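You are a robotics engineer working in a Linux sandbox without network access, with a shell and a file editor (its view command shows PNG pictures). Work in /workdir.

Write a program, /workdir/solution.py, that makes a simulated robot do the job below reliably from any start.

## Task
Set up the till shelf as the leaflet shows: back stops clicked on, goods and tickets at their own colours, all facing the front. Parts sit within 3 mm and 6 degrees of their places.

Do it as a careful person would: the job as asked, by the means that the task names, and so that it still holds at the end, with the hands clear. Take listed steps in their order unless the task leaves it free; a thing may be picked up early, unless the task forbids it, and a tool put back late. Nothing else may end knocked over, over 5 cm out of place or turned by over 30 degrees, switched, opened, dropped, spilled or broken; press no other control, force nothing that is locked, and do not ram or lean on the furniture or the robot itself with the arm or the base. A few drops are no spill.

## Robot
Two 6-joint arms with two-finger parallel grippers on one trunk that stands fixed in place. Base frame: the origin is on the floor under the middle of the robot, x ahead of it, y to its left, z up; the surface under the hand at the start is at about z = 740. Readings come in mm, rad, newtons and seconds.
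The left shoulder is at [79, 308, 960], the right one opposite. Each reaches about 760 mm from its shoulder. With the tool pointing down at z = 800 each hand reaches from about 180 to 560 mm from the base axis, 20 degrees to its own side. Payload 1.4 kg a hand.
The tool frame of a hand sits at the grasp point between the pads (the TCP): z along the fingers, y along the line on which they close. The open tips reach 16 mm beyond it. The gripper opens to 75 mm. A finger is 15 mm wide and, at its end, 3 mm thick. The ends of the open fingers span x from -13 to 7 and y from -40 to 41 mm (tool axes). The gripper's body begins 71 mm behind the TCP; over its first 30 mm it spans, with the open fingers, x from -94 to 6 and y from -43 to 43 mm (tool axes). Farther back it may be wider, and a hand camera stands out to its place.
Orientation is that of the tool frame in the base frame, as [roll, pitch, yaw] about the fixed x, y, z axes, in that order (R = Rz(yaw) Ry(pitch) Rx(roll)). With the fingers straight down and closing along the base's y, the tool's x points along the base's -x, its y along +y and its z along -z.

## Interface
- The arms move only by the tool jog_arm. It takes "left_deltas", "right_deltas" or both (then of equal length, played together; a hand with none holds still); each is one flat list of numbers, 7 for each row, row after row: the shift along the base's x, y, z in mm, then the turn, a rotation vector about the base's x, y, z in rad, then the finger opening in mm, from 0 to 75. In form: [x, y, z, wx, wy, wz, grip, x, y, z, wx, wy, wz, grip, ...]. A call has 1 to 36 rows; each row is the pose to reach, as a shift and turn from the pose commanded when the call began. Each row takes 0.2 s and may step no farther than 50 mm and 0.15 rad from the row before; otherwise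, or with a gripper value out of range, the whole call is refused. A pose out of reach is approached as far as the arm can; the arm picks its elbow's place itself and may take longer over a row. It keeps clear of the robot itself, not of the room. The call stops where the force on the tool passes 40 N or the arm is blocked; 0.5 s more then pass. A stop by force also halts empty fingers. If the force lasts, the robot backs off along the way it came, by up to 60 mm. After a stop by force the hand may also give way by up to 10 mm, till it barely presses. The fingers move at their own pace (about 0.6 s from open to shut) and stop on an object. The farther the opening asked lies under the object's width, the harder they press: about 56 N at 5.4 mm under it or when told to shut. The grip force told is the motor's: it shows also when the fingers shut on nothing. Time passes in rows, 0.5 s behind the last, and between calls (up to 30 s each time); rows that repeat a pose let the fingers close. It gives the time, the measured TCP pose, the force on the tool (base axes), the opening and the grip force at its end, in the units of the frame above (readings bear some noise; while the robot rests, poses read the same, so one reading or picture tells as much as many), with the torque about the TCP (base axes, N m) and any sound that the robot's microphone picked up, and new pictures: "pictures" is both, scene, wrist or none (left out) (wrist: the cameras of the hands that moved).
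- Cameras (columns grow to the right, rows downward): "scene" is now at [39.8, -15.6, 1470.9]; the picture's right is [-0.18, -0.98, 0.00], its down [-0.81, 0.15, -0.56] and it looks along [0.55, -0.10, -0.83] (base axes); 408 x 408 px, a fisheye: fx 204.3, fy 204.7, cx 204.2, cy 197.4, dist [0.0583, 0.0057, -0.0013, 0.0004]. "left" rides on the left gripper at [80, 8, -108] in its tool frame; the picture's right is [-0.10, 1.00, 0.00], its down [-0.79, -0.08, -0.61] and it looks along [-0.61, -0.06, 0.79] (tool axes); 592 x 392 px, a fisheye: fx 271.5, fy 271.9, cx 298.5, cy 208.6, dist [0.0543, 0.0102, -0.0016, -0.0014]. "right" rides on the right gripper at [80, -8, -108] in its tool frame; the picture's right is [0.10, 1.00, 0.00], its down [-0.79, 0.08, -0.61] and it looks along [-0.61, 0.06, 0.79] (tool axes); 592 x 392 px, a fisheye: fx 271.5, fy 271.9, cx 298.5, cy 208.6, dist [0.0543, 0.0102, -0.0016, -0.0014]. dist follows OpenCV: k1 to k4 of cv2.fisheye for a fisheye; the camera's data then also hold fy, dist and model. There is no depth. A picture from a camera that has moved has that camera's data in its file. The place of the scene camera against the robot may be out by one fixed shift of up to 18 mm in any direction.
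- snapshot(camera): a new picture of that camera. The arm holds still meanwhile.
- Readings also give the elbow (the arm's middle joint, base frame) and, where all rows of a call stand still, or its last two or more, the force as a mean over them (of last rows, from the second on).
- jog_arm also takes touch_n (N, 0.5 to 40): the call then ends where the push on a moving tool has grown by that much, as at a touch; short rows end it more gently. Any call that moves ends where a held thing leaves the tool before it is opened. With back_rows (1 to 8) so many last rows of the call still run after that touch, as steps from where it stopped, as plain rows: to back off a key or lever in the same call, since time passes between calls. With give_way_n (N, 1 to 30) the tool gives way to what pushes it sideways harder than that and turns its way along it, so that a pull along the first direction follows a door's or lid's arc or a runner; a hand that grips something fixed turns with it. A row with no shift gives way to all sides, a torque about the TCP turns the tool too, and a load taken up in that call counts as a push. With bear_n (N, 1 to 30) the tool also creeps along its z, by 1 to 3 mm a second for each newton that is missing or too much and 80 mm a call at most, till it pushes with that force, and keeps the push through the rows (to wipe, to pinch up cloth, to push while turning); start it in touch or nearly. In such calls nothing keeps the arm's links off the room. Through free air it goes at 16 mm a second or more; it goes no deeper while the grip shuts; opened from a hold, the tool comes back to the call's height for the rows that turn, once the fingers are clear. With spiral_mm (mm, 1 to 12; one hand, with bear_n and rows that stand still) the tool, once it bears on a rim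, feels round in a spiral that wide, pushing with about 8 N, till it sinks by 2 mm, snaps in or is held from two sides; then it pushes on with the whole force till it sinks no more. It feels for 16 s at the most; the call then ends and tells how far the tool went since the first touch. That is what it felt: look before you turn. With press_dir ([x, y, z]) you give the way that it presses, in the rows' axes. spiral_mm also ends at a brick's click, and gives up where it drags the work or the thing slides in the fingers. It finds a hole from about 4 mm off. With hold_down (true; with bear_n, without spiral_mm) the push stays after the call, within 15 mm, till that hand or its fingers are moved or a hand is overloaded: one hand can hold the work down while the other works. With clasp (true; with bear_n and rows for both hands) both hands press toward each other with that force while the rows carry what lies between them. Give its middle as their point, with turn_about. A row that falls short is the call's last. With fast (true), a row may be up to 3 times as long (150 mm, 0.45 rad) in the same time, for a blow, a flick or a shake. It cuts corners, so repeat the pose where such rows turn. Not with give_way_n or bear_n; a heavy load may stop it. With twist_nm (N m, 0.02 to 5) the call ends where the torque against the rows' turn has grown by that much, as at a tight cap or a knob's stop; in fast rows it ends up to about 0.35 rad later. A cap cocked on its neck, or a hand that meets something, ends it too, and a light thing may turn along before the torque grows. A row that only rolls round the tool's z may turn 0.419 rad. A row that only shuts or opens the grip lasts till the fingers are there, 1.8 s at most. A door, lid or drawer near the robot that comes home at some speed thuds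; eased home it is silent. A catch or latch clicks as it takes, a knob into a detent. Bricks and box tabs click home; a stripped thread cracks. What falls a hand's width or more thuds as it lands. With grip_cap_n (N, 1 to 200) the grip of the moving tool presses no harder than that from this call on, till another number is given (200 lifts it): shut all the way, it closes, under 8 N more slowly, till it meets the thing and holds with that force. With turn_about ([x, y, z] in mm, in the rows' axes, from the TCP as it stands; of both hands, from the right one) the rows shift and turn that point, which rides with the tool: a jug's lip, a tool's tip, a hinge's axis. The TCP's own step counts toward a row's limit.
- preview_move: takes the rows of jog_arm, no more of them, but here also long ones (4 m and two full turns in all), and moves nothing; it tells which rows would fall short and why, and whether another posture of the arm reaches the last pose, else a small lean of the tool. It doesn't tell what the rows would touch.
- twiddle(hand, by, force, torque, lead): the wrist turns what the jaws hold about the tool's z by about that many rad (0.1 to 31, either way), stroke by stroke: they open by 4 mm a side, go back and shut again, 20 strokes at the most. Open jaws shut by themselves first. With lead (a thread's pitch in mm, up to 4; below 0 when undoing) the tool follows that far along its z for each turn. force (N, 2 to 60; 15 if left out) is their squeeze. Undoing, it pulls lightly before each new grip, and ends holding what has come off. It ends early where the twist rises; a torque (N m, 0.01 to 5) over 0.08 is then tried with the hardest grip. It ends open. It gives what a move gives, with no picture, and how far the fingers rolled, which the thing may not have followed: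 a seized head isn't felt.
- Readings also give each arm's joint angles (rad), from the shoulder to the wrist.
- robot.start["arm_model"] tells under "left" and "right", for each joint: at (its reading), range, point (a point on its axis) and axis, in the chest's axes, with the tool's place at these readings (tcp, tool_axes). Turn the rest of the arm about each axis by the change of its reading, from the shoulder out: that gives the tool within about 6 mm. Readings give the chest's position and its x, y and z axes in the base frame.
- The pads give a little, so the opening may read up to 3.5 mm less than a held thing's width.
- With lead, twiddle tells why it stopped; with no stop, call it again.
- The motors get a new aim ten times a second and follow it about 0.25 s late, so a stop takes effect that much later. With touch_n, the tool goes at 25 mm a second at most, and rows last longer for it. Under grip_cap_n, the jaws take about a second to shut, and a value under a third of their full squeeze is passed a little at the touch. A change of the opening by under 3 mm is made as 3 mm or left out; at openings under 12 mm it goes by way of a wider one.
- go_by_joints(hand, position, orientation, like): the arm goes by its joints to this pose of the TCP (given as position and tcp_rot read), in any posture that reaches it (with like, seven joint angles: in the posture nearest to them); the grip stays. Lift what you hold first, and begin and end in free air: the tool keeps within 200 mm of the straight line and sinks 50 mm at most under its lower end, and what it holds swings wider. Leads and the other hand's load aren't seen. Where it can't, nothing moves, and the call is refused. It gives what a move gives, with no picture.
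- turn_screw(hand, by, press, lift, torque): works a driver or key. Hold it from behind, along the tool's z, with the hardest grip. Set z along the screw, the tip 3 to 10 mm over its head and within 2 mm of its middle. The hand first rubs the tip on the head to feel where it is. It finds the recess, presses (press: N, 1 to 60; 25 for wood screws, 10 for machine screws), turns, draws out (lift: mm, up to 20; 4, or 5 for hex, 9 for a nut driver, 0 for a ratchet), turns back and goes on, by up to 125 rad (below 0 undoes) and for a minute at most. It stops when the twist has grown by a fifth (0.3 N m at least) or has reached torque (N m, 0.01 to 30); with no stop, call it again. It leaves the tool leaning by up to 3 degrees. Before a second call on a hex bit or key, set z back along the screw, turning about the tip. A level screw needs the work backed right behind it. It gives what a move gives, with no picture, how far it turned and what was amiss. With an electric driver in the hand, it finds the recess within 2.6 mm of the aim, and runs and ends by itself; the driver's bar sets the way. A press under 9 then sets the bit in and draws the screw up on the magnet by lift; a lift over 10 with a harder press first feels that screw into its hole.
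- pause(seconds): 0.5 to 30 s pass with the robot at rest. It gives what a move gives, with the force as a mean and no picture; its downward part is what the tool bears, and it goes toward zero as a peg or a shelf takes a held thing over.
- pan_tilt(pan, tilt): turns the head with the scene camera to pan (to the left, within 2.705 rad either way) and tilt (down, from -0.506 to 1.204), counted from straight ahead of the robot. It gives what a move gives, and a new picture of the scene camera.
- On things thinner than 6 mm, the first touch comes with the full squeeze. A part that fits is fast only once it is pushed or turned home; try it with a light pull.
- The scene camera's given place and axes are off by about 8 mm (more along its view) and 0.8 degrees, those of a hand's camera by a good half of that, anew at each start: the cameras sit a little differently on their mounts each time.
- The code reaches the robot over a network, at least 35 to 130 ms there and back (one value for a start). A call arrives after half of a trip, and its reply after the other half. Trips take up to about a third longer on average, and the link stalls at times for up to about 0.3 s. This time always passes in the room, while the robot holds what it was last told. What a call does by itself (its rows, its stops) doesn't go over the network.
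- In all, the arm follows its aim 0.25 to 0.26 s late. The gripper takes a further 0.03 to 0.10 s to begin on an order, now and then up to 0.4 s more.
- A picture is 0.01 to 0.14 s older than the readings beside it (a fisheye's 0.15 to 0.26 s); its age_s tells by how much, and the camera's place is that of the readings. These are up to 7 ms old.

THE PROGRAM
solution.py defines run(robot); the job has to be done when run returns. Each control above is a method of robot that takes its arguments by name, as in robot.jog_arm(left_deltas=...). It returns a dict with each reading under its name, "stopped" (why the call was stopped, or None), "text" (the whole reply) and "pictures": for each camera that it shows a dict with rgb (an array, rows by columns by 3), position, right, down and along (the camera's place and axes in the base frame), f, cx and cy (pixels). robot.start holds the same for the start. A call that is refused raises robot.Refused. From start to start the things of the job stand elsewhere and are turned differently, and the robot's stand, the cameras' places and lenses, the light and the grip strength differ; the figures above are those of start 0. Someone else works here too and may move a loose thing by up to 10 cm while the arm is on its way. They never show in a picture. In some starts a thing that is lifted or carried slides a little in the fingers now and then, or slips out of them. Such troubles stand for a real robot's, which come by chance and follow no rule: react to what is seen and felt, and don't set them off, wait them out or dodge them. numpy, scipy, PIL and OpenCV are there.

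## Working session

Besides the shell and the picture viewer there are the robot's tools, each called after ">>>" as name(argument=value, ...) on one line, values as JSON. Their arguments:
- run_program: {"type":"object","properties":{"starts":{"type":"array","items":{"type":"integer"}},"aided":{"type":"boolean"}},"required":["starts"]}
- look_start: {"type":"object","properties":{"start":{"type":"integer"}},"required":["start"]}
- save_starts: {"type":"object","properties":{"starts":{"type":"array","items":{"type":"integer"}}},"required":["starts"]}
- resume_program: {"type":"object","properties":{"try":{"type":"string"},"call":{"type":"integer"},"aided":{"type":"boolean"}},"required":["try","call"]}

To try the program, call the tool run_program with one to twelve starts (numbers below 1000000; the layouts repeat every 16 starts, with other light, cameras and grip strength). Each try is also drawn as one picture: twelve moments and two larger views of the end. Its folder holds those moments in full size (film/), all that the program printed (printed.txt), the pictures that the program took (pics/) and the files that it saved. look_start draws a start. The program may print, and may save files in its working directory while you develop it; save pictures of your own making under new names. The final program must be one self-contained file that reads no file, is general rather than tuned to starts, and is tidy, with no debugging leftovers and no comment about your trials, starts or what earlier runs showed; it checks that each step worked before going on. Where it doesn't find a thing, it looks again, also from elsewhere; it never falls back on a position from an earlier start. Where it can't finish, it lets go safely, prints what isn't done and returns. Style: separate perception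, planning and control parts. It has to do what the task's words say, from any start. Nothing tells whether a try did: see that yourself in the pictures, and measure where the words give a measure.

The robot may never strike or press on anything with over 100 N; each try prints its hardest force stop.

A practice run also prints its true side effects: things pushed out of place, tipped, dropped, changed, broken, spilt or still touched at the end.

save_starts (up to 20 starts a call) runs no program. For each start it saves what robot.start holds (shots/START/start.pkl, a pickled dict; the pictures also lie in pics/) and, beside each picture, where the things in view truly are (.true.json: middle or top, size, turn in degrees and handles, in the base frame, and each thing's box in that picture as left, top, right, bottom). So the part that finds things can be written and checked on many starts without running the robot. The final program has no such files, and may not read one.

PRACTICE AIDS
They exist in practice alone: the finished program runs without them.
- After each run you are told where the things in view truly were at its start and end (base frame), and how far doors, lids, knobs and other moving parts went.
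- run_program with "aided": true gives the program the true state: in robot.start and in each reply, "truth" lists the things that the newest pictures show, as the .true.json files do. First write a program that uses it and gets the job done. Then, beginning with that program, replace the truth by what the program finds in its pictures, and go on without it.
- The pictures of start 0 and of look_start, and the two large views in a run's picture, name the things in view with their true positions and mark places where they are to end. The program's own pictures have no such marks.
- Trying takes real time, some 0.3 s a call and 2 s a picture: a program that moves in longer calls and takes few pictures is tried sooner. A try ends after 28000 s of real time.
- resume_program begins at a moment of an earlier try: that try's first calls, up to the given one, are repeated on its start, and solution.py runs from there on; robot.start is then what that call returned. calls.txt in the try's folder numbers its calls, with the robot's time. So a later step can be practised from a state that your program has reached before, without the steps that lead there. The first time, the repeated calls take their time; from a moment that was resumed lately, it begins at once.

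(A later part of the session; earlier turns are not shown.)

>>> run_program(starts=[82,86,83,84,88,90,95], aided=false)

```text
start 82: the program ran to its end; ended at 871 s after 606 calls; force stops 0; side effects: none; picture: runs/032_start82/film.png
truly, at the start (base frame, mm): shelf divider middle [540.0, 153.0, 775.0], turned -90.0 degrees; shelf divider middle [540.0, 107.0, 775.0], turned -90.0 degrees; bubble mix bottle middle [561.0, -270.0, 801.0], turned -88.0 degrees; bubble mix bottle middle [697.0, -371.0, 801.0], turned -65.0 degrees; pink price ticket middle [585.0, 225.0, 769.0], turned -90.0 degrees; cotton bud box middle [657.0, -275.0, 799.0], turned -97.0 degrees; cotton bud box middle [440.0, -351.0, 799.0], turned -53.0 degrees; blue price ticket middle [465.0, 225.0, 769.0], turned -90.0 degrees; hand gel bottle middle [442.0, -249.0, 803.0], turned -75.0 degrees; hand gel bottle middle [553.0, -380.0, 803.0], turned -78.0 degrees; green price ticket middle [525.0, 225.0, 769.0], turned -90.0 degrees; back stop middle [416.0, 265.0, 774.0], turned -116.0 degrees; back stop middle [470.0, 326.0, 774.0], turned -69.0 degrees; back stop middle [527.0, 330.0, 774.0], turned -91.0 degrees
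truly, at the end (base frame, mm): shelf divider middle [540.0, -2.0, 791.0], turned -90.0 degrees; shelf divider middle [540.0, -85.0, 791.0], turned -90.0 degrees; bubble mix bottle middle [542.0, 26.0, 825.0], turned -91.0 degrees; bubble mix bottle middle [490.0, 27.0, 825.0], turned -91.0 degrees; pink price ticket middle [448.0, 26.0, 769.0], turned -90.0 degrees; cotton bud box middle [484.0, -44.0, 823.0], turned -90.0 degrees; cotton bud box middle [522.0, -45.0, 823.0], turned -90.0 degrees; blue price ticket middle [448.0, -44.0, 769.0], turned -89.0 degrees; hand gel bottle middle [484.0, -121.0, 827.0], turned -90.0 degrees; hand gel bottle middle [525.0, -120.0, 827.0], turned -90.0 degrees; green price ticket middle [447.0, -120.0, 769.0], turned -90.0 degrees
blue ticket: the blue ticket has not stayed in its place
blue ticket: the blue ticket has not stayed in its place
blue ticket: the blue ticket has not stayed in its place
green ticket: the green ticket has not stayed in its place
green ticket: the green ticket has not stayed in its place
pink ticket: the pink ticket has not stayed in its place
pink ticket: the pink ticket has not stayed in its place
pink ticket: the pink ticket has not stayed in its place
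The shelf is set up.
wall 1654 s, sim 871 s, calls 606

start 86: the program ran to its end; ended at 757 s after 515 calls; force stops 0; side effects: none; picture: runs/032_start86/film.png
truly, at the start (base frame, mm): shelf divider middle [490.0, 503.0, 775.0], turned -90.0 degrees; shelf divider middle [490.0, 457.0, 775.0], turned -90.0 degrees; bubble mix bottle middle [490.0, 137.0, 801.0], turned -86.0 degrees; bubble mix bottle middle [680.0, 10.0, 801.0], turned -80.0 degrees; pink price ticket middle [535.0, 575.0, 769.0], turned -90.0 degrees; cotton bud box middle [593.0, 100.0, 799.0], turned -80.0 degrees; cotton bud box middle [296.0, 85.0, 799.0], turned -101.0 degrees; blue price ticket middle [415.0, 575.0, 769.0], turned -90.0 degrees; hand gel bottle middle [387.0, 108.0, 803.0], turned -96.0 degrees; hand gel bottle middle [524.0, 36.0, 803.0], turned -96.0 degrees; green price ticket middle [475.0, 575.0, 769.0], turned -90.0 degrees; back stop middle [354.0, 675.0, 774.0], turned -73.0 degrees; back stop middle [604.0, 584.0, 774.0], turned -87.0 degrees; back stop middle [567.0, 706.0, 774.0], turned -98.0 degrees
truly, at the end (base frame, mm): shelf divider middle [490.0, 349.0, 791.0], turned -90.0 degrees; shelf divider middle [490.0, 266.0, 791.0], turned -90.0 degrees; bubble mix bottle middle [441.0, 376.0, 825.0], turned -92.0 degrees; bubble mix bottle middle [494.0, 378.0, 825.0], turned -91.0 degrees; pink price ticket middle [398.0, 377.0, 769.0], turned -90.0 degrees; cotton bud box middle [473.0, 308.0, 823.0], turned -90.0 degrees; cotton bud box middle [434.0, 307.0, 823.0], turned -90.0 degrees; blue price ticket middle [398.0, 307.0, 769.0], turned -90.0 degrees; hand gel bottle middle [435.0, 230.0, 827.0], turned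 -89.0 degrees; hand gel bottle middle [475.0, 231.0, 827.0], turned -90.0 degrees; green price ticket middle [398.0, 230.0, 769.0], turned -90.0 degrees
blue ticket: the blue ticket has not stayed in its place
The shelf is set up.
wall 1389 s, sim 757 s, calls 515

start 83: the program ran to its end; ended at 640 s after 424 calls; force stops 0; side effects: none; picture: runs/032_start83/film.png
truly, at the start (base frame, mm): shelf divider middle [540.0, 153.0, 775.0], turned -90.0 degrees; shelf divider middle [540.0, 107.0, 775.0], turned -90.0 degrees; bubble mix bottle middle [544.0, -267.0, 801.0], turned -92.0 degrees; bubble mix bottle middle [699.0, -362.0, 801.0], turned -96.0 degrees; pink price ticket middle [585.0, 225.0, 769.0], turned -90.0 degrees; cotton bud box middle [646.0, -242.0, 799.0], turned -88.0 degrees; cotton bud box middle [441.0, -332.0, 799.0], turned -103.0 degrees; blue price ticket middle [465.0, 225.0, 769.0], turned -90.0 degrees; hand gel bottle middle [437.0, -227.0, 803.0], turned -80.0 degrees; hand gel bottle middle [568.0, -348.0, 803.0], turned -113.0 degrees; green price ticket middle [525.0, 225.0, 769.0], turned -90.0 degrees; back stop middle [468.0, 316.0, 774.0], turned -81.0 degrees; back stop middle [413.0, 235.0, 774.0], turned -107.0 degrees; back stop middle [553.0, 365.0, 774.0], turned -68.0 degrees
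truly, at the end (base frame, mm): shelf divider middle [540.0, -2.0, 791.0], turned -90.0 degrees; shelf divider middle [540.0, -85.0, 791.0], turned -90.0 degrees; bubble mix bottle middle [491.0, 26.0, 825.0], turned -91.0 degrees; bubble mix bottle middle [544.0, 27.0, 825.0], turned -90.0 degrees; pink price ticket middle [448.0, 27.0, 769.0], turned -91.0 degrees; cotton bud box middle [522.0, -43.0, 823.0], turned -90.0 degrees; cotton bud box middle [484.0, -43.0, 823.0], turned -90.0 degrees; blue price ticket middle [448.0, -43.0, 769.0], turned -90.0 degrees; hand gel bottle middle [486.0, -120.0, 827.0], turned -91.0 degrees; hand gel bottle middle [525.0, -121.0, 827.0], turned -90.0 degrees; green price ticket middle [448.0, -120.0, 769.0], turned -90.0 degrees
The shelf is set up.
wall 1177 s, sim 640 s, calls 424

start 84: the program ran to its end; ended at 1061 s after 693 calls; force stops 0; side effects: none; picture: runs/032_start84/film.png
truly, at the start (base frame, mm): shelf divider middle [540.0, 103.0, 775.0], turned -90.0 degrees; shelf divider middle [540.0, 57.0, 775.0], turned -90.0 degrees; bubble mix bottle middle [541.0, -256.0, 801.0], turned -105.0 degrees; bubble mix bottle middle [613.0, -427.0, 801.0], turned -89.0 degrees; pink price ticket middle [585.0, 175.0, 769.0], turned -90.0 degrees; cotton bud box middle [668.0, -320.0, 799.0], turned -97.0 degrees; cotton bud box middle [407.0, -390.0, 799.0], turned -114.0 degrees; blue price ticket middle [465.0, 175.0, 769.0], turned -90.0 degrees; hand gel bottle middle [424.0, -277.0, 803.0], turned -63.0 degrees; hand gel bottle middle [541.0, -445.0, 803.0], turned -102.0 degrees; green price ticket middle [525.0, 175.0, 769.0], turned -90.0 degrees; back stop middle [378.0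, 145.0, 774.0], turned -82.0 degrees; back stop middle [526.0, 270.0, 774.0], turned -118.0 degrees; back stop middle [652.0, 191.0, 774.0], turned -111.0 degrees
truly, at the end (base frame, mm): shelf divider middle [540.0, -52.0, 791.0], turned -90.0 degrees; shelf divider middle [540.0, -136.0, 791.0], turned -90.0 degrees; bubble mix bottle middle [491.0, -24.0, 825.0], turned -89.0 degrees; bubble mix bottle middle [543.0, -24.0, 825.0], turned -91.0 degrees; pink price ticket middle [448.0, -23.0, 769.0], turned -90.0 degrees; cotton bud box middle [522.0, -93.0, 823.0], turned -90.0 degrees; cotton bud box middle [484.0, -93.0, 823.0], turned -90.0 degrees; blue price ticket middle [447.0, -93.0, 769.0], turned -90.0 degrees; hand gel bottle middle [486.0, -170.0, 827.0], turned -90.0 degrees; hand gel bottle middle [525.0, -172.0, 827.0], turned -90.0 degrees; green price ticket middle [447.0, -170.0, 769.0], turned -90.0 degrees
front pink bottle: the right arm was stopped: stopped in row 5 (right hand): the held thing left the tool; the commanded pose is now the measured one
blue ticket: the blue ticket has not stayed in its place
green ticket: the green ticket has not stayed in its place
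pink ticket: the pink ticket has not stayed in its place
The shelf is set up.
wall 2071 s, sim 1061 s, calls 693

start 88: the program ran to its end; ended at 752 s after 474 calls; force stops 0; side effects: none; picture: runs/032_start88/film.png
truly, at the start (base frame, mm): shelf divider middle [540.0, 153.0, 775.0], turned -90.0 degrees; shelf divider middle [540.0, 107.0, 775.0], turned -90.0 degrees; bubble mix bottle middle [533.0, -247.0, 801.0], turned -88.0 degrees; bubble mix bottle middle [638.0, -394.0, 801.0], turned -98.0 degrees; pink price ticket middle [585.0, 225.0, 769.0], turned -90.0 degrees; cotton bud box middle [652.0, -228.0, 799.0], turned -78.0 degrees; cotton bud box middle [341.0, -299.0, 799.0], turned -75.0 degrees; blue price ticket middle [465.0, 225.0, 769.0], turned -90.0 degrees; hand gel bottle middle [461.0, -219.0, 803.0], turned -102.0 degrees; hand gel bottle middle [552.0, -341.0, 803.0], turned -100.0 degrees; green price ticket middle [525.0, 225.0, 769.0], turned -90.0 degrees; back stop middle [363.0, 250.0, 774.0], turned -121.0 degrees; back stop middle [412.0, 185.0, 774.0], turned -59.0 degrees; back stop middle [712.0, 273.0, 774.0], turned -76.0 degrees
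truly, at the end (base frame, mm): shelf divider middle [540.0, -3.0, 791.0], turned -90.0 degrees; shelf divider middle [540.0, -85.0, 791.0], turned -90.0 degrees; bubble mix bottle middle [542.0, 26.0, 825.0], turned -91.0 degrees; bubble mix bottle middle [491.0, 26.0, 825.0], turned -90.0 degrees; pink price ticket middle [449.0, 27.0, 769.0], turned -90.0 degrees; cotton bud box middle [485.0, -45.0, 823.0], turned -90.0 degrees; cotton bud box middle [522.0, -45.0, 823.0], turned -90.0 degrees; blue price ticket middle [447.0, -43.0, 769.0], turned -90.0 degrees; hand gel bottle middle [526.0, -121.0, 827.0], turned -91.0 degrees; hand gel bottle middle [486.0, -120.0, 827.0], turned -90.0 degrees; green price ticket middle [448.0, -120.0, 769.0], turned -90.0 degrees
second look: the pink ticket has not stayed in its place
The shelf is set up.
wall 1349 s, sim 752 s, calls 474

start 90: the program ran to its end; ended at 1401 s after 1096 calls; force stops 0; side effects: none; picture: runs/032_start90/film.png
truly, at the start (base frame, mm): shelf divider middle [490.0, 503.0, 775.0], turned -90.0 degrees; shelf divider middle [490.0, 457.0, 775.0], turned -90.0 degrees; bubble mix bottle middle [509.0, 84.0, 801.0], turned -106.0 degrees; bubble mix bottle middle [620.0, -3.0, 801.0], turned -71.0 degrees; pink price ticket middle [535.0, 575.0, 769.0], turned -90.0 degrees; cotton bud box middle [589.0, 131.0, 799.0], turned -93.0 degrees; cotton bud box middle [409.0, 113.0, 799.0], turned -68.0 degrees; blue price ticket middle [415.0, 575.0, 769.0], turned -90.0 degrees; hand gel bottle middle [324.0, 158.0, 803.0], turned -126.0 degrees; hand gel bottle middle [490.0, 0.0, 803.0], turned -73.0 degrees; green price ticket middle [475.0, 575.0,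 769.0], turned -90.0 degrees; back stop middle [301.0, 661.0, 774.0], turned -122.0 degrees; back stop middle [352.0, 654.0, 774.0], turned -88.0 degrees; back stop middle [634.0, 689.0, 774.0], turned -92.0 degrees
truly, at the end (base frame, mm): shelf divider middle [490.0, 347.0, 791.0], turned -90.0 degrees; shelf divider middle [490.0, 265.0, 791.0], turned -90.0 degrees; bubble mix bottle middle [494.0, 377.0, 876.0], turned -91.0 degrees; bubble mix bottle middle [457.0, 376.0, 792.0], turned 94.0 degrees; pink price ticket middle [535.0, 575.0, 769.0], turned -90.0 degrees; cotton bud box middle [589.0, 131.0, 799.0], turned -93.0 degrees; cotton bud box middle [472.0, 305.0, 823.0], turned -90.0 degrees; blue price ticket middle [415.0, 575.0, 769.0], turned -90.0 degrees; hand gel bottle middle [474.0, 230.0, 827.0], turned -90.0 degrees; hand gel bottle middle [490.0, 0.0, 803.0], turned -73.0 degrees; green price ticket middle [475.0, 575.0, 769.0], turned -90.0 degrees; back stop middle [507.0, 230.0, 798.0], turned -90.0 degrees; back stop middle [503.0, 307.0, 798.0], turned -90.0 degrees; back stop middle [531.0, 377.0, 798.0], turned -90.0 degrees
rear pink bottle: the left arm was stopped: stopped in row 8 (left hand): the held thing left the tool; the commanded pose is now the measured one
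rear pink bottle: the left arm is held up
rear pink bottle: the left arm was stopped: stopped in row 5 (left hand): the held thing left the tool; the commanded pose is now the measured one
rear pink bottle: the pink bottle does not go in
rear pink bottle: the pink bottle does not go in
rear pink bottle: the pink bottle has slid too far in the fingers
in call
    if _NOW[0] > LIMIT or time.time() - _T0 > 7000: raise RuntimeError('dev limit')
                                                    ^^^^^^^^^^^^^^^^^^^^^^^^^^^^^^^
RuntimeError: dev limit

wall 3081 s, sim 1401 s, calls 1096

start 95: the program ran to its end; ended at 755 s after 507 calls; force stops 0; side effects: none; picture: runs/032_start95/film.png
truly, at the start (base frame, mm): shelf divider middle [490.0, 503.0, 775.0], turned -90.0 degrees; shelf divider middle [490.0, 457.0, 775.0], turned -90.0 degrees; bubble mix bottle middle [492.0, 131.0, 801.0], turned -93.0 degrees; bubble mix bottle middle [630.0, -12.0, 801.0], turned -104.0 degrees; pink price ticket middle [535.0, 575.0, 769.0], turned -90.0 degrees; cotton bud box middle [574.0, 87.0, 799.0], turned -129.0 degrees; cotton bud box middle [320.0, 84.0, 799.0], turned -99.0 degrees; blue price ticket middle [415.0, 575.0, 769.0], turned -90.0 degrees; hand gel bottle middle [403.0, 117.0, 803.0], turned -113.0 degrees; hand gel bottle middle [513.0, -35.0, 803.0], turned -120.0 degrees; green price ticket middle [475.0, 575.0, 769.0], turned -90.0 degrees; back stop middle [291.0, 552.0, 774.0], turned -91.0 degrees; back stop middle [347.0, 645.0, 774.0], turned -57.0 degrees; back stop middle [557.0, 642.0, 774.0], turned -98.0 degrees; till shelf middle [484.0, 300.0, 774.0], turned -90.0 degrees
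truly, at the end (base frame, mm): shelf divider middle [490.0, 349.0, 791.0], turned -90.0 degrees; shelf divider middle [490.0, 265.0, 791.0], turned -90.0 degrees; bubble mix bottle middle [494.0, 377.0, 825.0], turned -89.0 degrees; bubble mix bottle middle [442.0, 377.0, 825.0], turned -90.0 degrees; pink price ticket middle [398.0, 377.0, 769.0], turned -90.0 degrees; cotton bud box middle [434.0, 307.0, 823.0], turned -90.0 degrees; cotton bud box middle [470.0, 307.0, 823.0], turned -90.0 degrees; blue price ticket middle [398.0, 307.0, 769.0], turned -90.0 degrees; hand gel bottle middle [475.0, 231.0, 827.0], turned -91.0 degrees; hand gel bottle middle [435.0, 230.0, 827.0], turned -90.0 degrees; green price ticket middle [398.0, 229.0, 769.0], turned -91.0 degrees
blue ticket: the blue ticket has not stayed in its place
green ticket: the green ticket has not stayed in its place
green ticket: the green ticket has not stayed in its place
The shelf is set up.
wall 1415 s, sim 755 s, calls 507
```

```bash
cd /workdir && grep -n "SETBACK\|RETRY\|hunt" runs/032_start90/log.txt | cut -c1-220 | head -50; cat lg.py | head -30
```

```text
382: 222  310.8 RETRY the left arm was stopped: stopped in row 8 (left hand): the held thing left the tool; the commanded pose is now the measured one
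383: 222  310.8 SETBACK the left arm was stopped: stopped in row 8 (left hand): the held thing left the tool; the commanded pose is now the measured one
390: 226  318.2 SETBACK the left arm is held up
419: 241  345.8 RETRY the left arm was stopped: stopped in row 5 (left hand): the held thing left the tool; the commanded pose is now the measured one
420: 241  345.8 SETBACK the left arm was stopped: stopped in row 5 (left hand): the held thing left the tool; the commanded pose is now the measured one
425: 247  355.8 hunt pink bottle [490.7  94.3]
560: 307  444.2 RETRY the pink bottle does not go in
671: 357  507.0 RETRY the pink bottle does not go in
953: 493  671.4 RETRY the pink bottle does not go in
955: 494  673.7 SETBACK the pink bottle does not go in
1154: 592  796.9 RETRY the pink bottle does not go in
1390: 709  933.8 RETRY the pink bottle does not go in
1602: 813 1040.8 RETRY the pink bottle does not go in
1604: 814 1042.8 SETBACK the pink bottle does not go in
1789: 907 1142.0 RETRY the pink bottle does not go in
1964: 993 1230.2 RETRY the pink bottle does not go in
2121:1071 1309.5 RETRY the pink bottle has slid too far in the fingers
2123:1072 1311.5 SETBACK the pink bottle has slid too far in the fingers
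2129:1079 1322.7 hunt pink bottle [559.8 455.2]
2134:1081 1326.2 hunt pink bottle [707.8 270.7]
2140:1083 1337.9 hunt pink bottle [451.0 432.7]
2154:1089 1362.2 hunt pink bottle [564.9 452.8]
2159:1091 1366.0 hunt pink bottle [708.5 269.2]
2166:1093 1377.6 hunt pink bottle [734.1 374.3]
2196:    self.hunt(self.lost.pop())
2198:  File "solution.py", line 1884, in hunt
2199:    for spot in self.hunting_spots(kind):
2201:  File "solution.py", line 1879, in hunting_spots
"""lg.py run lo hi [full]: compact log"""
import sys,re
run,lo,hi=sys.argv[1],int(sys.argv[2]),int(sys.argv[3]); mode=sys.argv[4] if len(sys.argv)>4 else ''
import glob
run=glob.glob('/workdir/runs/'+run.replace('/','_start')) [0]
for l in open(run+'/log.txt'):
    m=re.match(r'\s*(\d+)\s+([\d.]+) (.*)',l.rstrip())
    if not m or not lo<=int(m[1])<=hi: continue
    t=re.sub(r' +',' ',m[3]).replace('[ ','[').replace('-0.0','0').replace('0.0 ','0 ').replace('0.0]','0]') if 0 else re.sub(r'(?<![\d.])-?0\.0\b','0',re.sub(r' +',' ',m[3]).replace('[ ','['))
    if 'b' in mode and t.startswith((' miss',' pulse','route','follow','OFF plunged')): continue
    if 'b' in mode and t.startswith('LOOK') and 'l' not in mode: continue
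    if t.startswith('LOOK') and 'a' not in mode: t=' '.join(w for w in t.split(' ') if ':' not in w or '*' in w or w.startswith('s:') or float(w.split(':')[1].split('/')[0])<.4 and int(w.split('/')[1])>21)
    print(m[1],t[:260])
```

View /workdir/runs/032_start90/film.png

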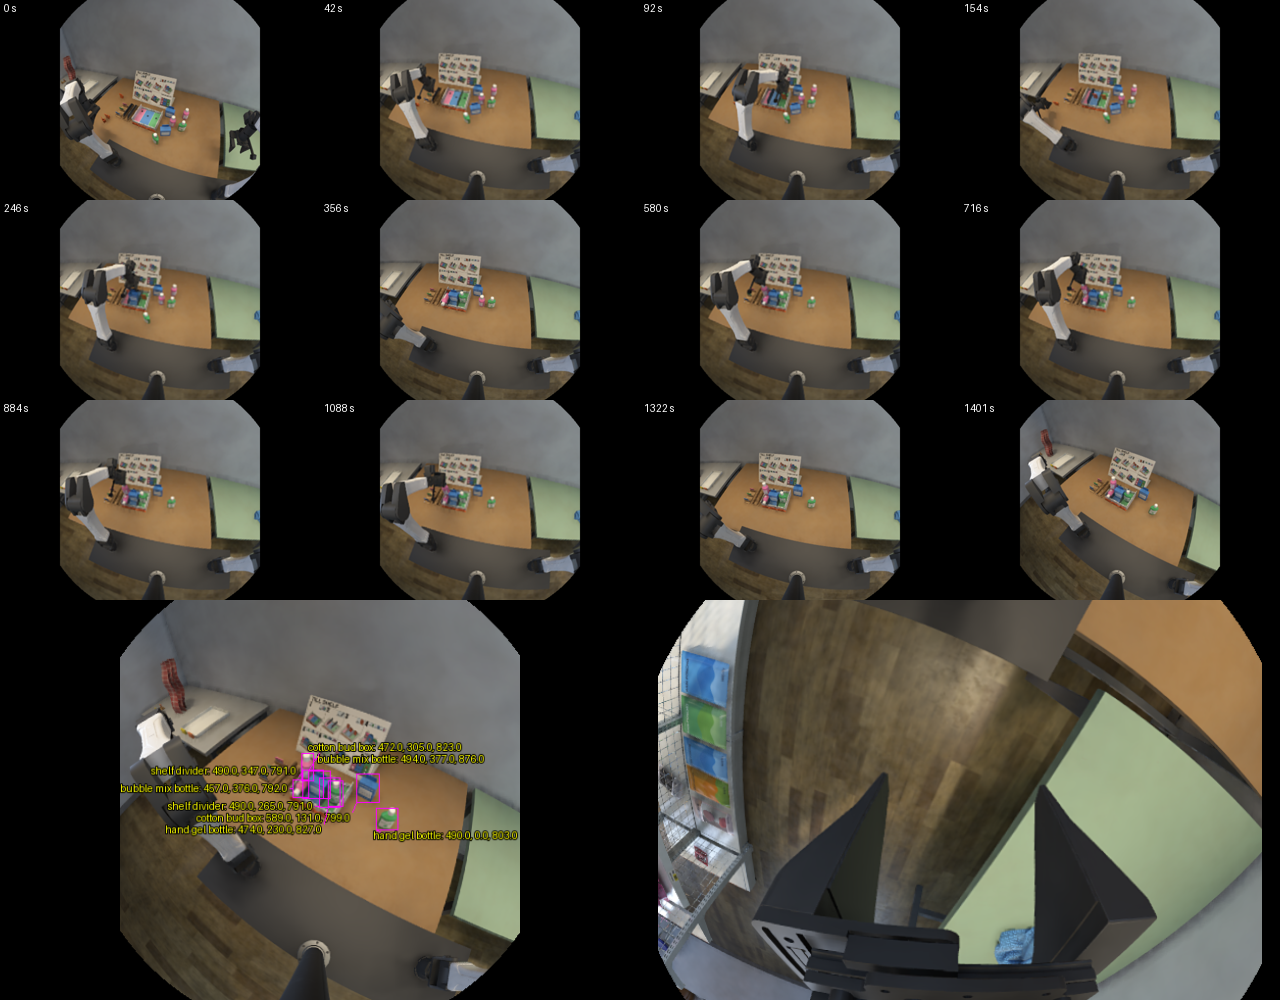

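```bash
cd /workdir && python lg.py 032/90 205 256 bl; sed -n 205,256p runs/032_start90/calls.txt | cut -c1-200
```

```text
206 LOOK l tool [0.1 -0.2 0.3] [0 0 0] grip [0.1 0.1 -0.1] [0 0 -0.1] s:0.88/165 gb*:0.72/137 col 0.92
206 OFF lined rear green bottle [1.5 -0.8 3.9] [-0.3 0.4 -0.2]
208 LOOK l tool [0.2 0 0.8] [0 -0.1 0] grip [0 0 0.1] [0 -0.1 0.1] s:0.86/206 gb*:0.66/138 col 0.92
208 OFF seen rear green bottle [-0.2 -0.5 0.3] [-0.2 0.8 -0.1]
210 LOOK l tool [0.1 0.8 -0.3] [0.1 0 0.1] grip [0 0 0] [0 0 0] s:0.87/202 gb*:0.67/138 col 0.92
210 OFF seated rear green bottle [-0.2 -0.6 0.5] [-0.2 0.8 -0.1]
211 grip 40.0 -> 40.0 N 0.1 None
213 LOOK l tool [0.1 1.0 -0.2] [0 0.1 0.1] s:0.85/177 gb*:0.72/123 col 0.91
213 OFF left rear green bottle [-0.5 -0.1 0] [0 0 0.3]
213 PLAN pink bottle [497.0 101.0 740.0] yaw -16 -> rear pink bottle [480.0 394.0] yaw 0 left tilt 20 yaw 0 cost 1.4
215 LOOK l tool [-0.3 0 -0.7] [0.3 0.1 -0.1] s:0.80/114 pb*:0.88/147 col 0.95
215 PLAN pink bottle [497.0 102.0 740.0] yaw -16 -> rear pink bottle [480.0 394.0] yaw 0 left tilt 20 yaw 0 cost 1.4
217 LOOK l tool [-0.5 -1.4 -0.6] [0.1 0 -0.2] s:0.78/137 pb*:0.77/182 col 0.96
220 grip 0 -> 27.0 N 40.6 None
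222 !! ['heard: thud', 'stopped in row 8 (left hand): the held thing left the tool; the commanded pose is now the measured one']
222 RETRY the left arm was stopped: stopped in row 8 (left hand): the held thing left the tool; the commanded pose is now the measured one
222 SETBACK the left arm was stopped: stopped in row 8 (left hand): the held thing left the tool; the commanded pose is now the measured one
223 grip 58.0 -> 58.1 N 0.2 None
225 !! ['left hand out of reach, approached as far as the arm can: row 14 (row 14: joint 4 at its end (1 is at the shoulder); short by 9.0 mm and 0.035 rad)']
226 !! ['left hand out of reach, approached as far as the arm can: row 1 (row 1: joint 4 at its end (1 is at the shoulder); short by 11.0 mm and 0.035 rad)']
226 SETBACK the left arm is held up
226 PLAN pink bottle [610.0 15.0 740.0] yaw 49 -> rear pink bottle [480.0 394.0] yaw 0 left tilt 65 yaw -24 cost 53.9
228 SOUGHT pink bottle [-0.1 0 0.1] [0 0 -29.6] support 0.56 -> 0.72
228 LOOK l tool [-1.6 -2.1 -4.0] [0.6 0 -0.2] gb:0.31/37 pb*:0.69/153 col 0.95
228 PLAN pink bottle [609.0 16.0 740.0] yaw 20 -> rear pink bottle [480.0 394.0] yaw 0 left tilt 45 yaw -36 cost 30.8
230 LOOK l tool [-0.8 0.8 3.1] [-0.2 -0.1 0.4] pb*:0.96/124 col 0.97
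230 PLAN pink bottle [610.0 15.0 740.0] yaw 19 -> rear pink bottle [480.0 394.0] yaw 0 left tilt 45 yaw -36 cost 33.4
232 LOOK l tool [0.2 1.0 -0.9] [0 0.2 -0.1] pb*:0.74/193 col 0.97
234 !! ['left hand out of reach, approached as far as the arm can: row 1 (row 1: the arm is stretched; short by 5.0 mm and 0.07 rad)']
235 !! ['left hand out of reach, approached as far as the arm can: row 1 (row 1: the arm is stretched; short by 9.0 mm and 0.105 rad)']
237 grip 0 -> 24.8 N 40.8 None
240 LOOK l tool [-0.9 -0.3 2.9] [-0.8 -0.2 0.3] grip [0 0 0] [0 0 0] s:0.85/129 gb:0.35/64 pb*:0.10/145 col 0.80
241 !! ['stopped in row 5 (left hand): the held thing left the tool; the commanded pose is now the measured one']
241 RETRY the left arm was stopped: stopped in row 5 (left hand): the held thing left the tool; the commanded pose is now the measured one
241 SETBACK the left arm was stopped: stopped in row 5 (left hand): the held thing left the tool; the commanded pose is now the measured one
242 grip 58.0 -> 57.7 N 0 None
247 hunt pink bottle [490.7 94.3]
249 LOOK l tool [2.3 0.3 0.2] [0.4 -0.2 -0.2] s:0.77/195
249  locate pink bottle [479.0 96.0 801.0] -> [478.9 96.3 800.8] top [0, 0, 1.0] back [0.89, -0.47, 0] support 0.84/115 col 0.94
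249  locate pink bottle [479.0 96.0 801.0] -> [478.8 96.2 800.8] top [0, 0, 1.0] back [0.87, -0.48, 0] support 0.83/118 col 0.94
249  locate pink bottle [479.0 96.0 801.0] -> [478.8 96.2 800.8] top [0, 0, 1.0] back [0.98, -0.21, 0] support 0.81/110 col 0.91
249  locate pink bottle [479.0 96.0 801.0] -> [478.9 96.3 800.8] top [0, 0, 1.0] back [0.89, -0.47, 0] support 0.84/115 col 0.94
249  locate pink bottle [479.0 96.0 801.0] -> [478.8 96.2 800.8] top [0, 0, 1.0] back [0.87, -0.48, 0] support 0.83/118 col 0.94
249  locate pink bottle [479.0 96.0 801.0] -> [478.8 96.2 800.8] top [0, 0, 1.0] back [0.98, -0.21, 0] support 0.81/110 col 0.91
249 PLAN pink bottle [479.0 96.0 740.0] yaw -28 -> rear pink bottle [480.0 394.0] yaw 0 left tilt 20 yaw 0 cost 1.4
251 LOOK l tool [-1.0 -0.4 -0.5] [0.2 0.3 -0.2] s:0.78/115 pb*:0.82/150 col 0.96
251 PLAN pink bottle [479.0 96.0 740.0] yaw -29 -> rear pink bottle [480.0 394.0] yaw 0 left tilt 20 yaw 0 cost 1.4
253 LOOK l tool [-0.1 -0.3 0.5] [0 -0.1 0] s:0.78/128 pb*:0.80/185 col 0.96
254 grip 0 -> 27.0 N 41.1 None
205 287.4 s jog_arm
206 287.5 s snapshot
207 289.4 s jog_arm
208 289.4 s snapshot
209 291.3 s jog_arm
210 291.4 s snapshot
211 293.1 s jog_arm
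212 295.0 s jog_arm
213 295.1 s snapshot
214 298.4 s jog_arm
215 298.4 s snapshot
216 300.8 s jog_arm
217 300.9 s snapshot
218 302.4 s jog_arm
219 303.6 s jog_arm
220 305.4 s jog_arm
221 306.9 s jog_arm
222 310.8 s jog_arm
223 311.9 s jog_arm
224 314.1 s jog_arm
225 317.4 s jog_arm
226 318.2 s jog_arm
227 323.5 s jog_arm
228 323.5 s snapshot
229 327.4 s jog_arm
230 327.4 s snapshot
231 330.1 s jog_arm
232 330.1 s snapshot
233 331.5 s jog_arm
234 332.3 s jog_arm
235 333.1 s jog_arm
236 334.2 s jog_arm
237 336.0 s jog_arm
238 338.0 s jog_arm
239 343.7 s jog_arm
240 343.8 s snapshot
241 345.8 s jog_arm
242 347.0 s jog_arm
243 348.9 s jog_arm
244 353.7 s jog_arm
245 354.8 s pan_tilt
246 355.8 s pause
247 355.9 s snapshot
248 360.1 s jog_arm
249 360.2 s snapshot
250 364.6 s jog_arm
251 364.7 s snapshot
252 367.0 s jog_arm
253 367.1 s snapshot
254 369.1 s jog_arm
255 370.7 s jog_arm
256 376.5 s jog_arm
```

```bash
cd /workdir && cat src/f_control.py
```

```text
# ======================================================================================
# Control: soft joints with friction
# ======================================================================================

STIFFNESS = np.array([80.0, 80.0, 80.0, 10.0, 10.0, 10.0]) * 1000
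# By how much a joint's aim leads it: to bear the arm, at rest, and on top of that while it slides.
SAG = np.array([0.0, -3.8, -3.0, -1.2, 0.0, 0.0]) / 1000
REST_LEAD = SAG + np.array([2.0, 0.0, 0.0, 0.0, 4.0, 4.0]) / 1000
FRICTION = np.array([7.0, 1.6, 9.8, 12.3, 14.0, 13.0]) / 1000
FRICTION_BY_LEVER = np.array([0.0, 0.051, 0.022, 0.045, 0.0, 0.0]) / 1000
# A pulse of two rows moves a joint once its lead is so many times the friction.
PULSE_THRESHOLD = np.array([1.7, 1.41, 1.28, 1.14, 1.17, 1.12])
PULSE_GAIN = np.array([0.6, 1.1, 1.05, 0.78, 0.62, 0.61])
PULSE_SCATTER = np.array([2.2, 6.5, 5.0, 3.0, 1.6, 1.7]) / 1000
KICK, PLUNGE_STEP, LIGHT_TOUCH = 0.018, 0.03, 1.0
SHAKE = np.array([(0, 0, 0, 1, 0, 0), (0, 0, 0, 0, 1, 0), (0, 0, 0, -1, 0, 0), (0, 0, 0, 0, -1, 0)] * 2)
JOINTS = np.arange(6)
JOINT_SETS = [list(chosen) for size in range(1, 7) for chosen in itertools.combinations(JOINTS, size)]
# Paces in mm for each row.
TRAVEL_PACE, NEAR_PACE, CREEP_PACE, PACE_CHANGE = 42.0, 16.0, 3.0, 11.0


class Setback(Exception):
    """A step did not work."""


class Impasse(Setback):
    """A step cannot work as things stand."""


def rows_along(arm, joints, paces):
    """Joint angles for each row along a line through these, speeding up and slowing down gently."""
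    tools = [arm.tool(angles) for angles in joints]
    lengths = np.maximum([distance_between(a, b) for a, b in zip(tools, tools[1:])],
                         np.maximum(200 * np.abs(np.diff(joints, axis=0)).max(1), 1e-3))
    marks = np.r_[0, np.cumsum(lengths)]
    gone = np.linspace(0, marks[-1], int(marks[-1] / 2) + 3)
    limit = np.array(paces, float)[np.clip(np.searchsorted(marks, gone) - 1, 0, len(paces) - 1)]
    headings = unit(np.diff(np.array(tools)[:, :3, 3], axis=0))
    straightness = np.r_[-1, np.sum(headings[1:] * headings[:-1], 1), -1]
    for mark, share in zip(marks, (0.5 + straightness / 2) ** 2):
        corner = np.argmin(np.abs(gone - mark))
        limit[corner] = min(limit[corner], CREEP_PACE + share * TRAVEL_PACE)
    limit = np.sqrt((limit ** 2 + 2 * PACE_CHANGE * np.abs(gone[:, None] - gone)).min(1))
    times = np.r_[0, np.cumsum(2 * np.diff(gone) / (limit[1:] + limit[:-1]))]
    gone = np.interp(np.linspace(0, times[-1], int(np.ceil(times[-1])) + 1), times, gone)
    return np.array([np.interp(gone, marks, column) for column in np.transpose(joints)]).T


class Arm:
    """Moves one arm by aims for its joints that make up for their friction and for the load."""

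    def __init__(self, robot, side):
        self.robot, self.side = robot, side
        picture = Picture(robot.start['pictures'][side])
        self.model = ArmModel(side, measure_mount(picture, side, robot.start[side + '_opening']))
        self.sliding_trim, self.pulse_trim = np.zeros((2, 6)), np.zeros((2, 6))
        self.joints = self.command = self.load = self.grip = self.first_grip = None
        self.asked_opening, self.held_opening, self.weight = 75.0, 0.0, 0.0
        self.parked = self.heard_click = False
        self._read(robot.start)

    def _read(self, reply):
        sign = SIGN[self.side]
        self.read_tool = pose(reply[self.side + '_position'],
                              Rotation.from_euler('xyz', reply[self.side + '_tcp_rot']).as_matrix())
        angles = np.delete(reply[self.side + '_joint angles'], 2) - [0, 0, 0, 0, np.pi / 2, 0]
        joints = (angles * [-sign, 1, 1, 1, sign, -sign] + joints_for(self.side, self.read_tool, np.inf)[0]) / 2
        if self.joints is not None:
            self.model.wander(joints - self.joints)
        self.joints, self.opening = joints, reply[self.side + '_opening']
        self.heard_click |= bool(re.search('heard:.*(snap|click)', reply['text']))
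        if self.load:
            self.load.place = self.tool() @ self.grip

    def tool(self):
        return self.model.tool(self.joints)

    def balls(self):
        return loaded_balls(self.load.kind, self.grip) if self.load else hand_balls(round(self.asked_opening))

    def picture(self):
        return Picture(self.robot.snapshot(camera=self.side)['pictures'][self.side])

    def jump(self, joints):
        """Lets the robot take the arm to a posture through free air."""
        tool, sign = tool_at(self.side, joints), SIGN[self.side]
        like = np.insert(joints * [-sign, 1, 1, 1, sign, -sign] + [0, 0, 0, 0, np.pi / 2, 0], 2, 0)
        self._read(self.robot.go_by_joints(hand=self.side, position=tool[:3, 3].tolist(), like=like.tolist(),
                                           orientation=Rotation.from_matrix(tool[:3, :3]).as_euler('xyz').tolist()))
        self.command = tool

    def _rows(self, tools):
        """The rows for these poses, with more between them where a step is too long even for a fast row."""
        rows = [np.zeros(6)]
        for tool in tools:
            step = difference(tool, self.command) - rows[-1]
            count = int(max(norm(step[:3]) / 140, norm(step[3:]) / 0.42)) + 1
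            rows += list(np.linspace(rows[-1], rows[-1] + step, count + 1)[1:])
        steps = np.diff(rows, axis=0)
        fast = np.linalg.norm(steps[:, :3], axis=1).max() > 49 or np.linalg.norm(steps[:, 3:], axis=1).max() > 0.147
        return [float(value) for row in rows[1:] for value in (*row, self.asked_opening)], bool(fast)

    def _send(self, aims, fast=False):
        """Plays one row for each aim, in as few calls as keep each call well under half a turn."""
        self.parked = False
        waiting = [tool_at(self.side, aim) for aim in aims]
        while waiting:
            tools = [waiting.pop(0)]
            while waiting and len(tools) < 33 and norm(difference(waiting[0], self.command)[3:]) < 2.3:
                tools.append(waiting.pop(0))
            rows, long_steps = self._rows(tools)
            reply = self.robot.jog_arm(**{self.side + '_deltas': rows}, fast=fast or long_steps)
            self._read(reply)
            self.command = self.read_tool if reply['stopped'] or 'now the measured' in reply['text'] else tools[-1]
            log('send', self, aims, reply)  # dev
            if reply['stopped']:
                raise Setback(f'the {self.side} arm was stopped: {reply["stopped"]}')
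            if self.load and not self.holds():
                raise Setback(f'the {self.load.name} has slipped out of the fingers')

    def _bearing(self, joints, upward):
        """The lead that gives an upward force at the held part."""
        if not upward:
            return np.zeros(6)
        point = apply(self.model.tool(joints) @ self.grip, self.load.model.centre)
        return upward * self.model.rates(joints, point)[2] / STIFFNESS

    def _friction(self, joints):
        """The lead that each joint's friction takes up. It grows with the hand's lever about the joint."""
        tool, points, axes = linkage(self.side, joints)
        return FRICTION + FRICTION_BY_LEVER * np.abs(np.cross(axes, (tool[:3, 3] + points[5]) / 2 - points)[:, 2])

    def _sliding(self, joints, heading):
        """The aim that keeps the joints sliding, each in its heading of -1, 0 or 1, through this posture."""
        lead = SAG + heading * self._friction(joints) + self.sliding_trim[(heading > 0).astype(int), JOINTS]
        return joints + np.where(heading == 0, REST_LEAD, lead) + self._bearing(joints, self.weight)

    def _rest(self, joints):
        return self._sliding(joints, np.zeros(6))

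    def follow(self, vias, paces):
        """Goes along straight lines in joint space through the vias."""
        joints = rows_along(self.model, [self.joints] + list(vias), paces)
        aims, heading, held = [], np.zeros(6, int), joints[0]
        for index in range(1, len(joints)):
            ahead = joints[min(index + 1, len(joints) - 1)] - held
            moving = np.abs(ahead) > 0.003
            heading = np.where(moving, np.sign(ahead), heading).astype(int)
            held = np.where(moving, joints[index], held)
            aims.append(self._sliding(joints[index], heading))
        self._send(aims + [aims[-1], self._rest(joints[-1])])
        log('follow', self, joints, heading)  # dev
        if norm(self.model.tool(joints[-1])[:3, 3] - self.tool()[:3, 3]) > 25:
            self._send([self._rest(self.joints)], fast=True)
            raise Setback(f'the {self.side} arm is held up')
        slid = np.abs(joints[-1] - joints[max(len(joints) - 5, 0)]) > 0.015
        return np.where(slid, heading, 0), joints[-1] - self.joints

    def travel(self, vias):
        """Goes through free air, and learns from how far the joints fell short."""
        heading, short = self.follow(vias, [TRAVEL_PACE] * len(vias))
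        self.sliding_trim[(heading > 0).astype(int), JOINTS] += 0.15 * np.clip(short, -0.015, 0.015) * (heading != 0)

    def slide(self, tools, pace=NEAR_PACE):
        """Moves the tool along straight lines through these poses."""
        vias, start = [], self.tool()
        for end in tools:
            shares = np.linspace(0, 1, int(distance_between(end, start) / 12) + 2)[1:]
            vias += [self.model.exactly(nudged(start, share * difference(end, start))) for share in shares]
            start = end
        self.follow(vias, [pace] * len(vias))

    def pulse(self, change):
        """Moves joints by small angles with a short push, which their friction makes stick."""
        before, way = self.joints, (change > 0).astype(int)
        lead = SAG + np.sign(change) * PULSE_THRESHOLD * self._friction(before) + self.pulse_trim[way, JOINTS]
        lead = np.where(change == 0, REST_LEAD, lead + change / PULSE_GAIN)
        aim = before + lead + self._bearing(before, self.weight)
        self._send([aim, aim, self._rest(before + change)], fast=True)
        log('pulse', self, change, self.joints - before, lead)  # dev
        if np.abs(change).max() < 0.05:
            short = np.clip((before + change - self.joints) / PULSE_GAIN, -0.01, 0.01)
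            self.pulse_trim[way, JOINTS] += 0.3 * short * (change != 0)
            self.pulse_trim = np.clip(self.pulse_trim, -0.012, 0.012)

    def miss(self, target, point, weights):
        """The weighted twist that is left to bring the tool to the target, at a point that rides with it."""
        twist = difference(target @ pose(point), self.tool() @ pose(point))
        return weights @ twist

    def settle(self, target, point, weights, tries=6):
        """Pulses the joints that help most till the weighted miss is under one. Tells whether anything moved."""
        for attempt in range(tries):
            miss = self.miss(target, point, weights)
            log('settle', self, miss)  # dev
            if np.abs(miss).max() < 1:
                return attempt > 0
            rates = weights @ self.model.rates(self.joints, apply(self.tool(), point))
            sway, options = np.sum(rates ** 2, 0), []
            for chosen in JOINT_SETS:
                columns, change = rates[:, chosen], np.zeros(6)
                change[chosen] = np.linalg.solve(columns.T @ columns + np.diag(0.04 * sway[chosen]), columns.T @ miss)
                scatter = sway[chosen] @ (PULSE_SCATTER[chosen] ** 2 + 0.04 * change[chosen] ** 2)
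                options.append((np.sum((miss - rates @ change) ** 2) + 0.5 * scatter, change))
            left, change = min(options, key=lambda option: option[0])
            if left > miss @ miss:
                return attempt > 0
            self.pulse(change)
        return True

    def plunge_way(self, point):
        """The shift of a point for each mm that the shoulder alone lowers it."""
        rates = self.model.rates(self.joints, point)[:3, 1]
        return rates / -rates[2]

    def plunge(self, point, depth, shake=False):
        """Lowers a point by the shoulder alone, so that it goes a known way. A shaking wrist helps it past a rim."""
        shoulder_only = np.eye(6)[1] * np.sign(depth)
        angle = abs(depth / self.model.rates(self.joints, point)[2, 1])
        aim = self._sliding(self.joints + angle * shoulder_only, shoulder_only)
        ramp = [aim + lead * shoulder_only for lead in np.arange(KICK, -angle + KICK / 3, -PLUNGE_STEP)[::-1]]
        swings = SHAKE * (1.25 * self._friction(self.joints) + 0.01)
        before = self.joints  # dev
        self._send(ramp + list(aim + KICK / 2 * shoulder_only + swings) * shake + [aim, aim], fast=True)
        log('pulse', self, angle * shoulder_only, self.joints - before, aim - before)  # dev

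    def press(self, force):
        """Pushes the held part straight down on what it rests on, then eases off to a light touch."""
        self.weight = 0.0
        pushes = list(np.linspace(0, force, int(force / 5) + 2)[1:])
        leads = [self._bearing(self.joints, -push) for push in pushes + [force] + pushes[-2::-2] + [LIGHT_TOUCH]]
        friction = self._friction(self.joints)
        aims = [self.joints + SAG + lead + np.clip(lead, -friction, friction) for lead in leads]
        self._send(aims[:-1] + [self.joints + SAG + leads[-1]])

    def set_opening(self, opening, **options):
        """Moves the fingers while the arm stays where it is."""
        self.asked_opening = float(opening)
        rows = [0, 0, 0, 0, 0, 0, self.asked_opening]
        reply = self.robot.jog_arm(**{self.side + '_deltas': rows}, **options)
        self._read(reply)
        log('grip', self, reply)  # dev

    def take(self, part):
        """Closes the fingers on a part, which lines it up with them."""
        kind = part.kind
        self.set_opening(0, grip_cap_n=kind.squeeze)
        if not max(kind.width - 4.5, 1.0) < self.opening < kind.width + 2.5:
            self.set_opening(kind.opening)
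            raise Setback(f'the fingers missed the {part.name}')
        closing = (inverse(part.place) @ self.tool())[:3, 1]
        yaw = np.arctan2(-closing[0], closing[1])
        part.hold = pose(kind.hold, turn((yaw if kind.capped else np.pi * round(yaw / np.pi)) * UP))
        hold = inverse(self.tool()) @ part.place @ part.hold
        hold[1, 3] = 0
        hold[:3, :3] = turn(np.cross(hold[:3, 1], (0, 1, 0))) @ hold[:3, :3]
        self.grip = self.first_grip = hold @ inverse(part.hold)
        self.load, self.weight, self.held_opening, self.heard_click = part, kind.weight, self.opening, False

    def holds(self):
        return self.load is not None and self.opening > max(self.held_opening - 4, 1.0)

    def let_go(self, opening):
        self.load, self.weight = None, 0.0
        self.set_opening(opening)
```

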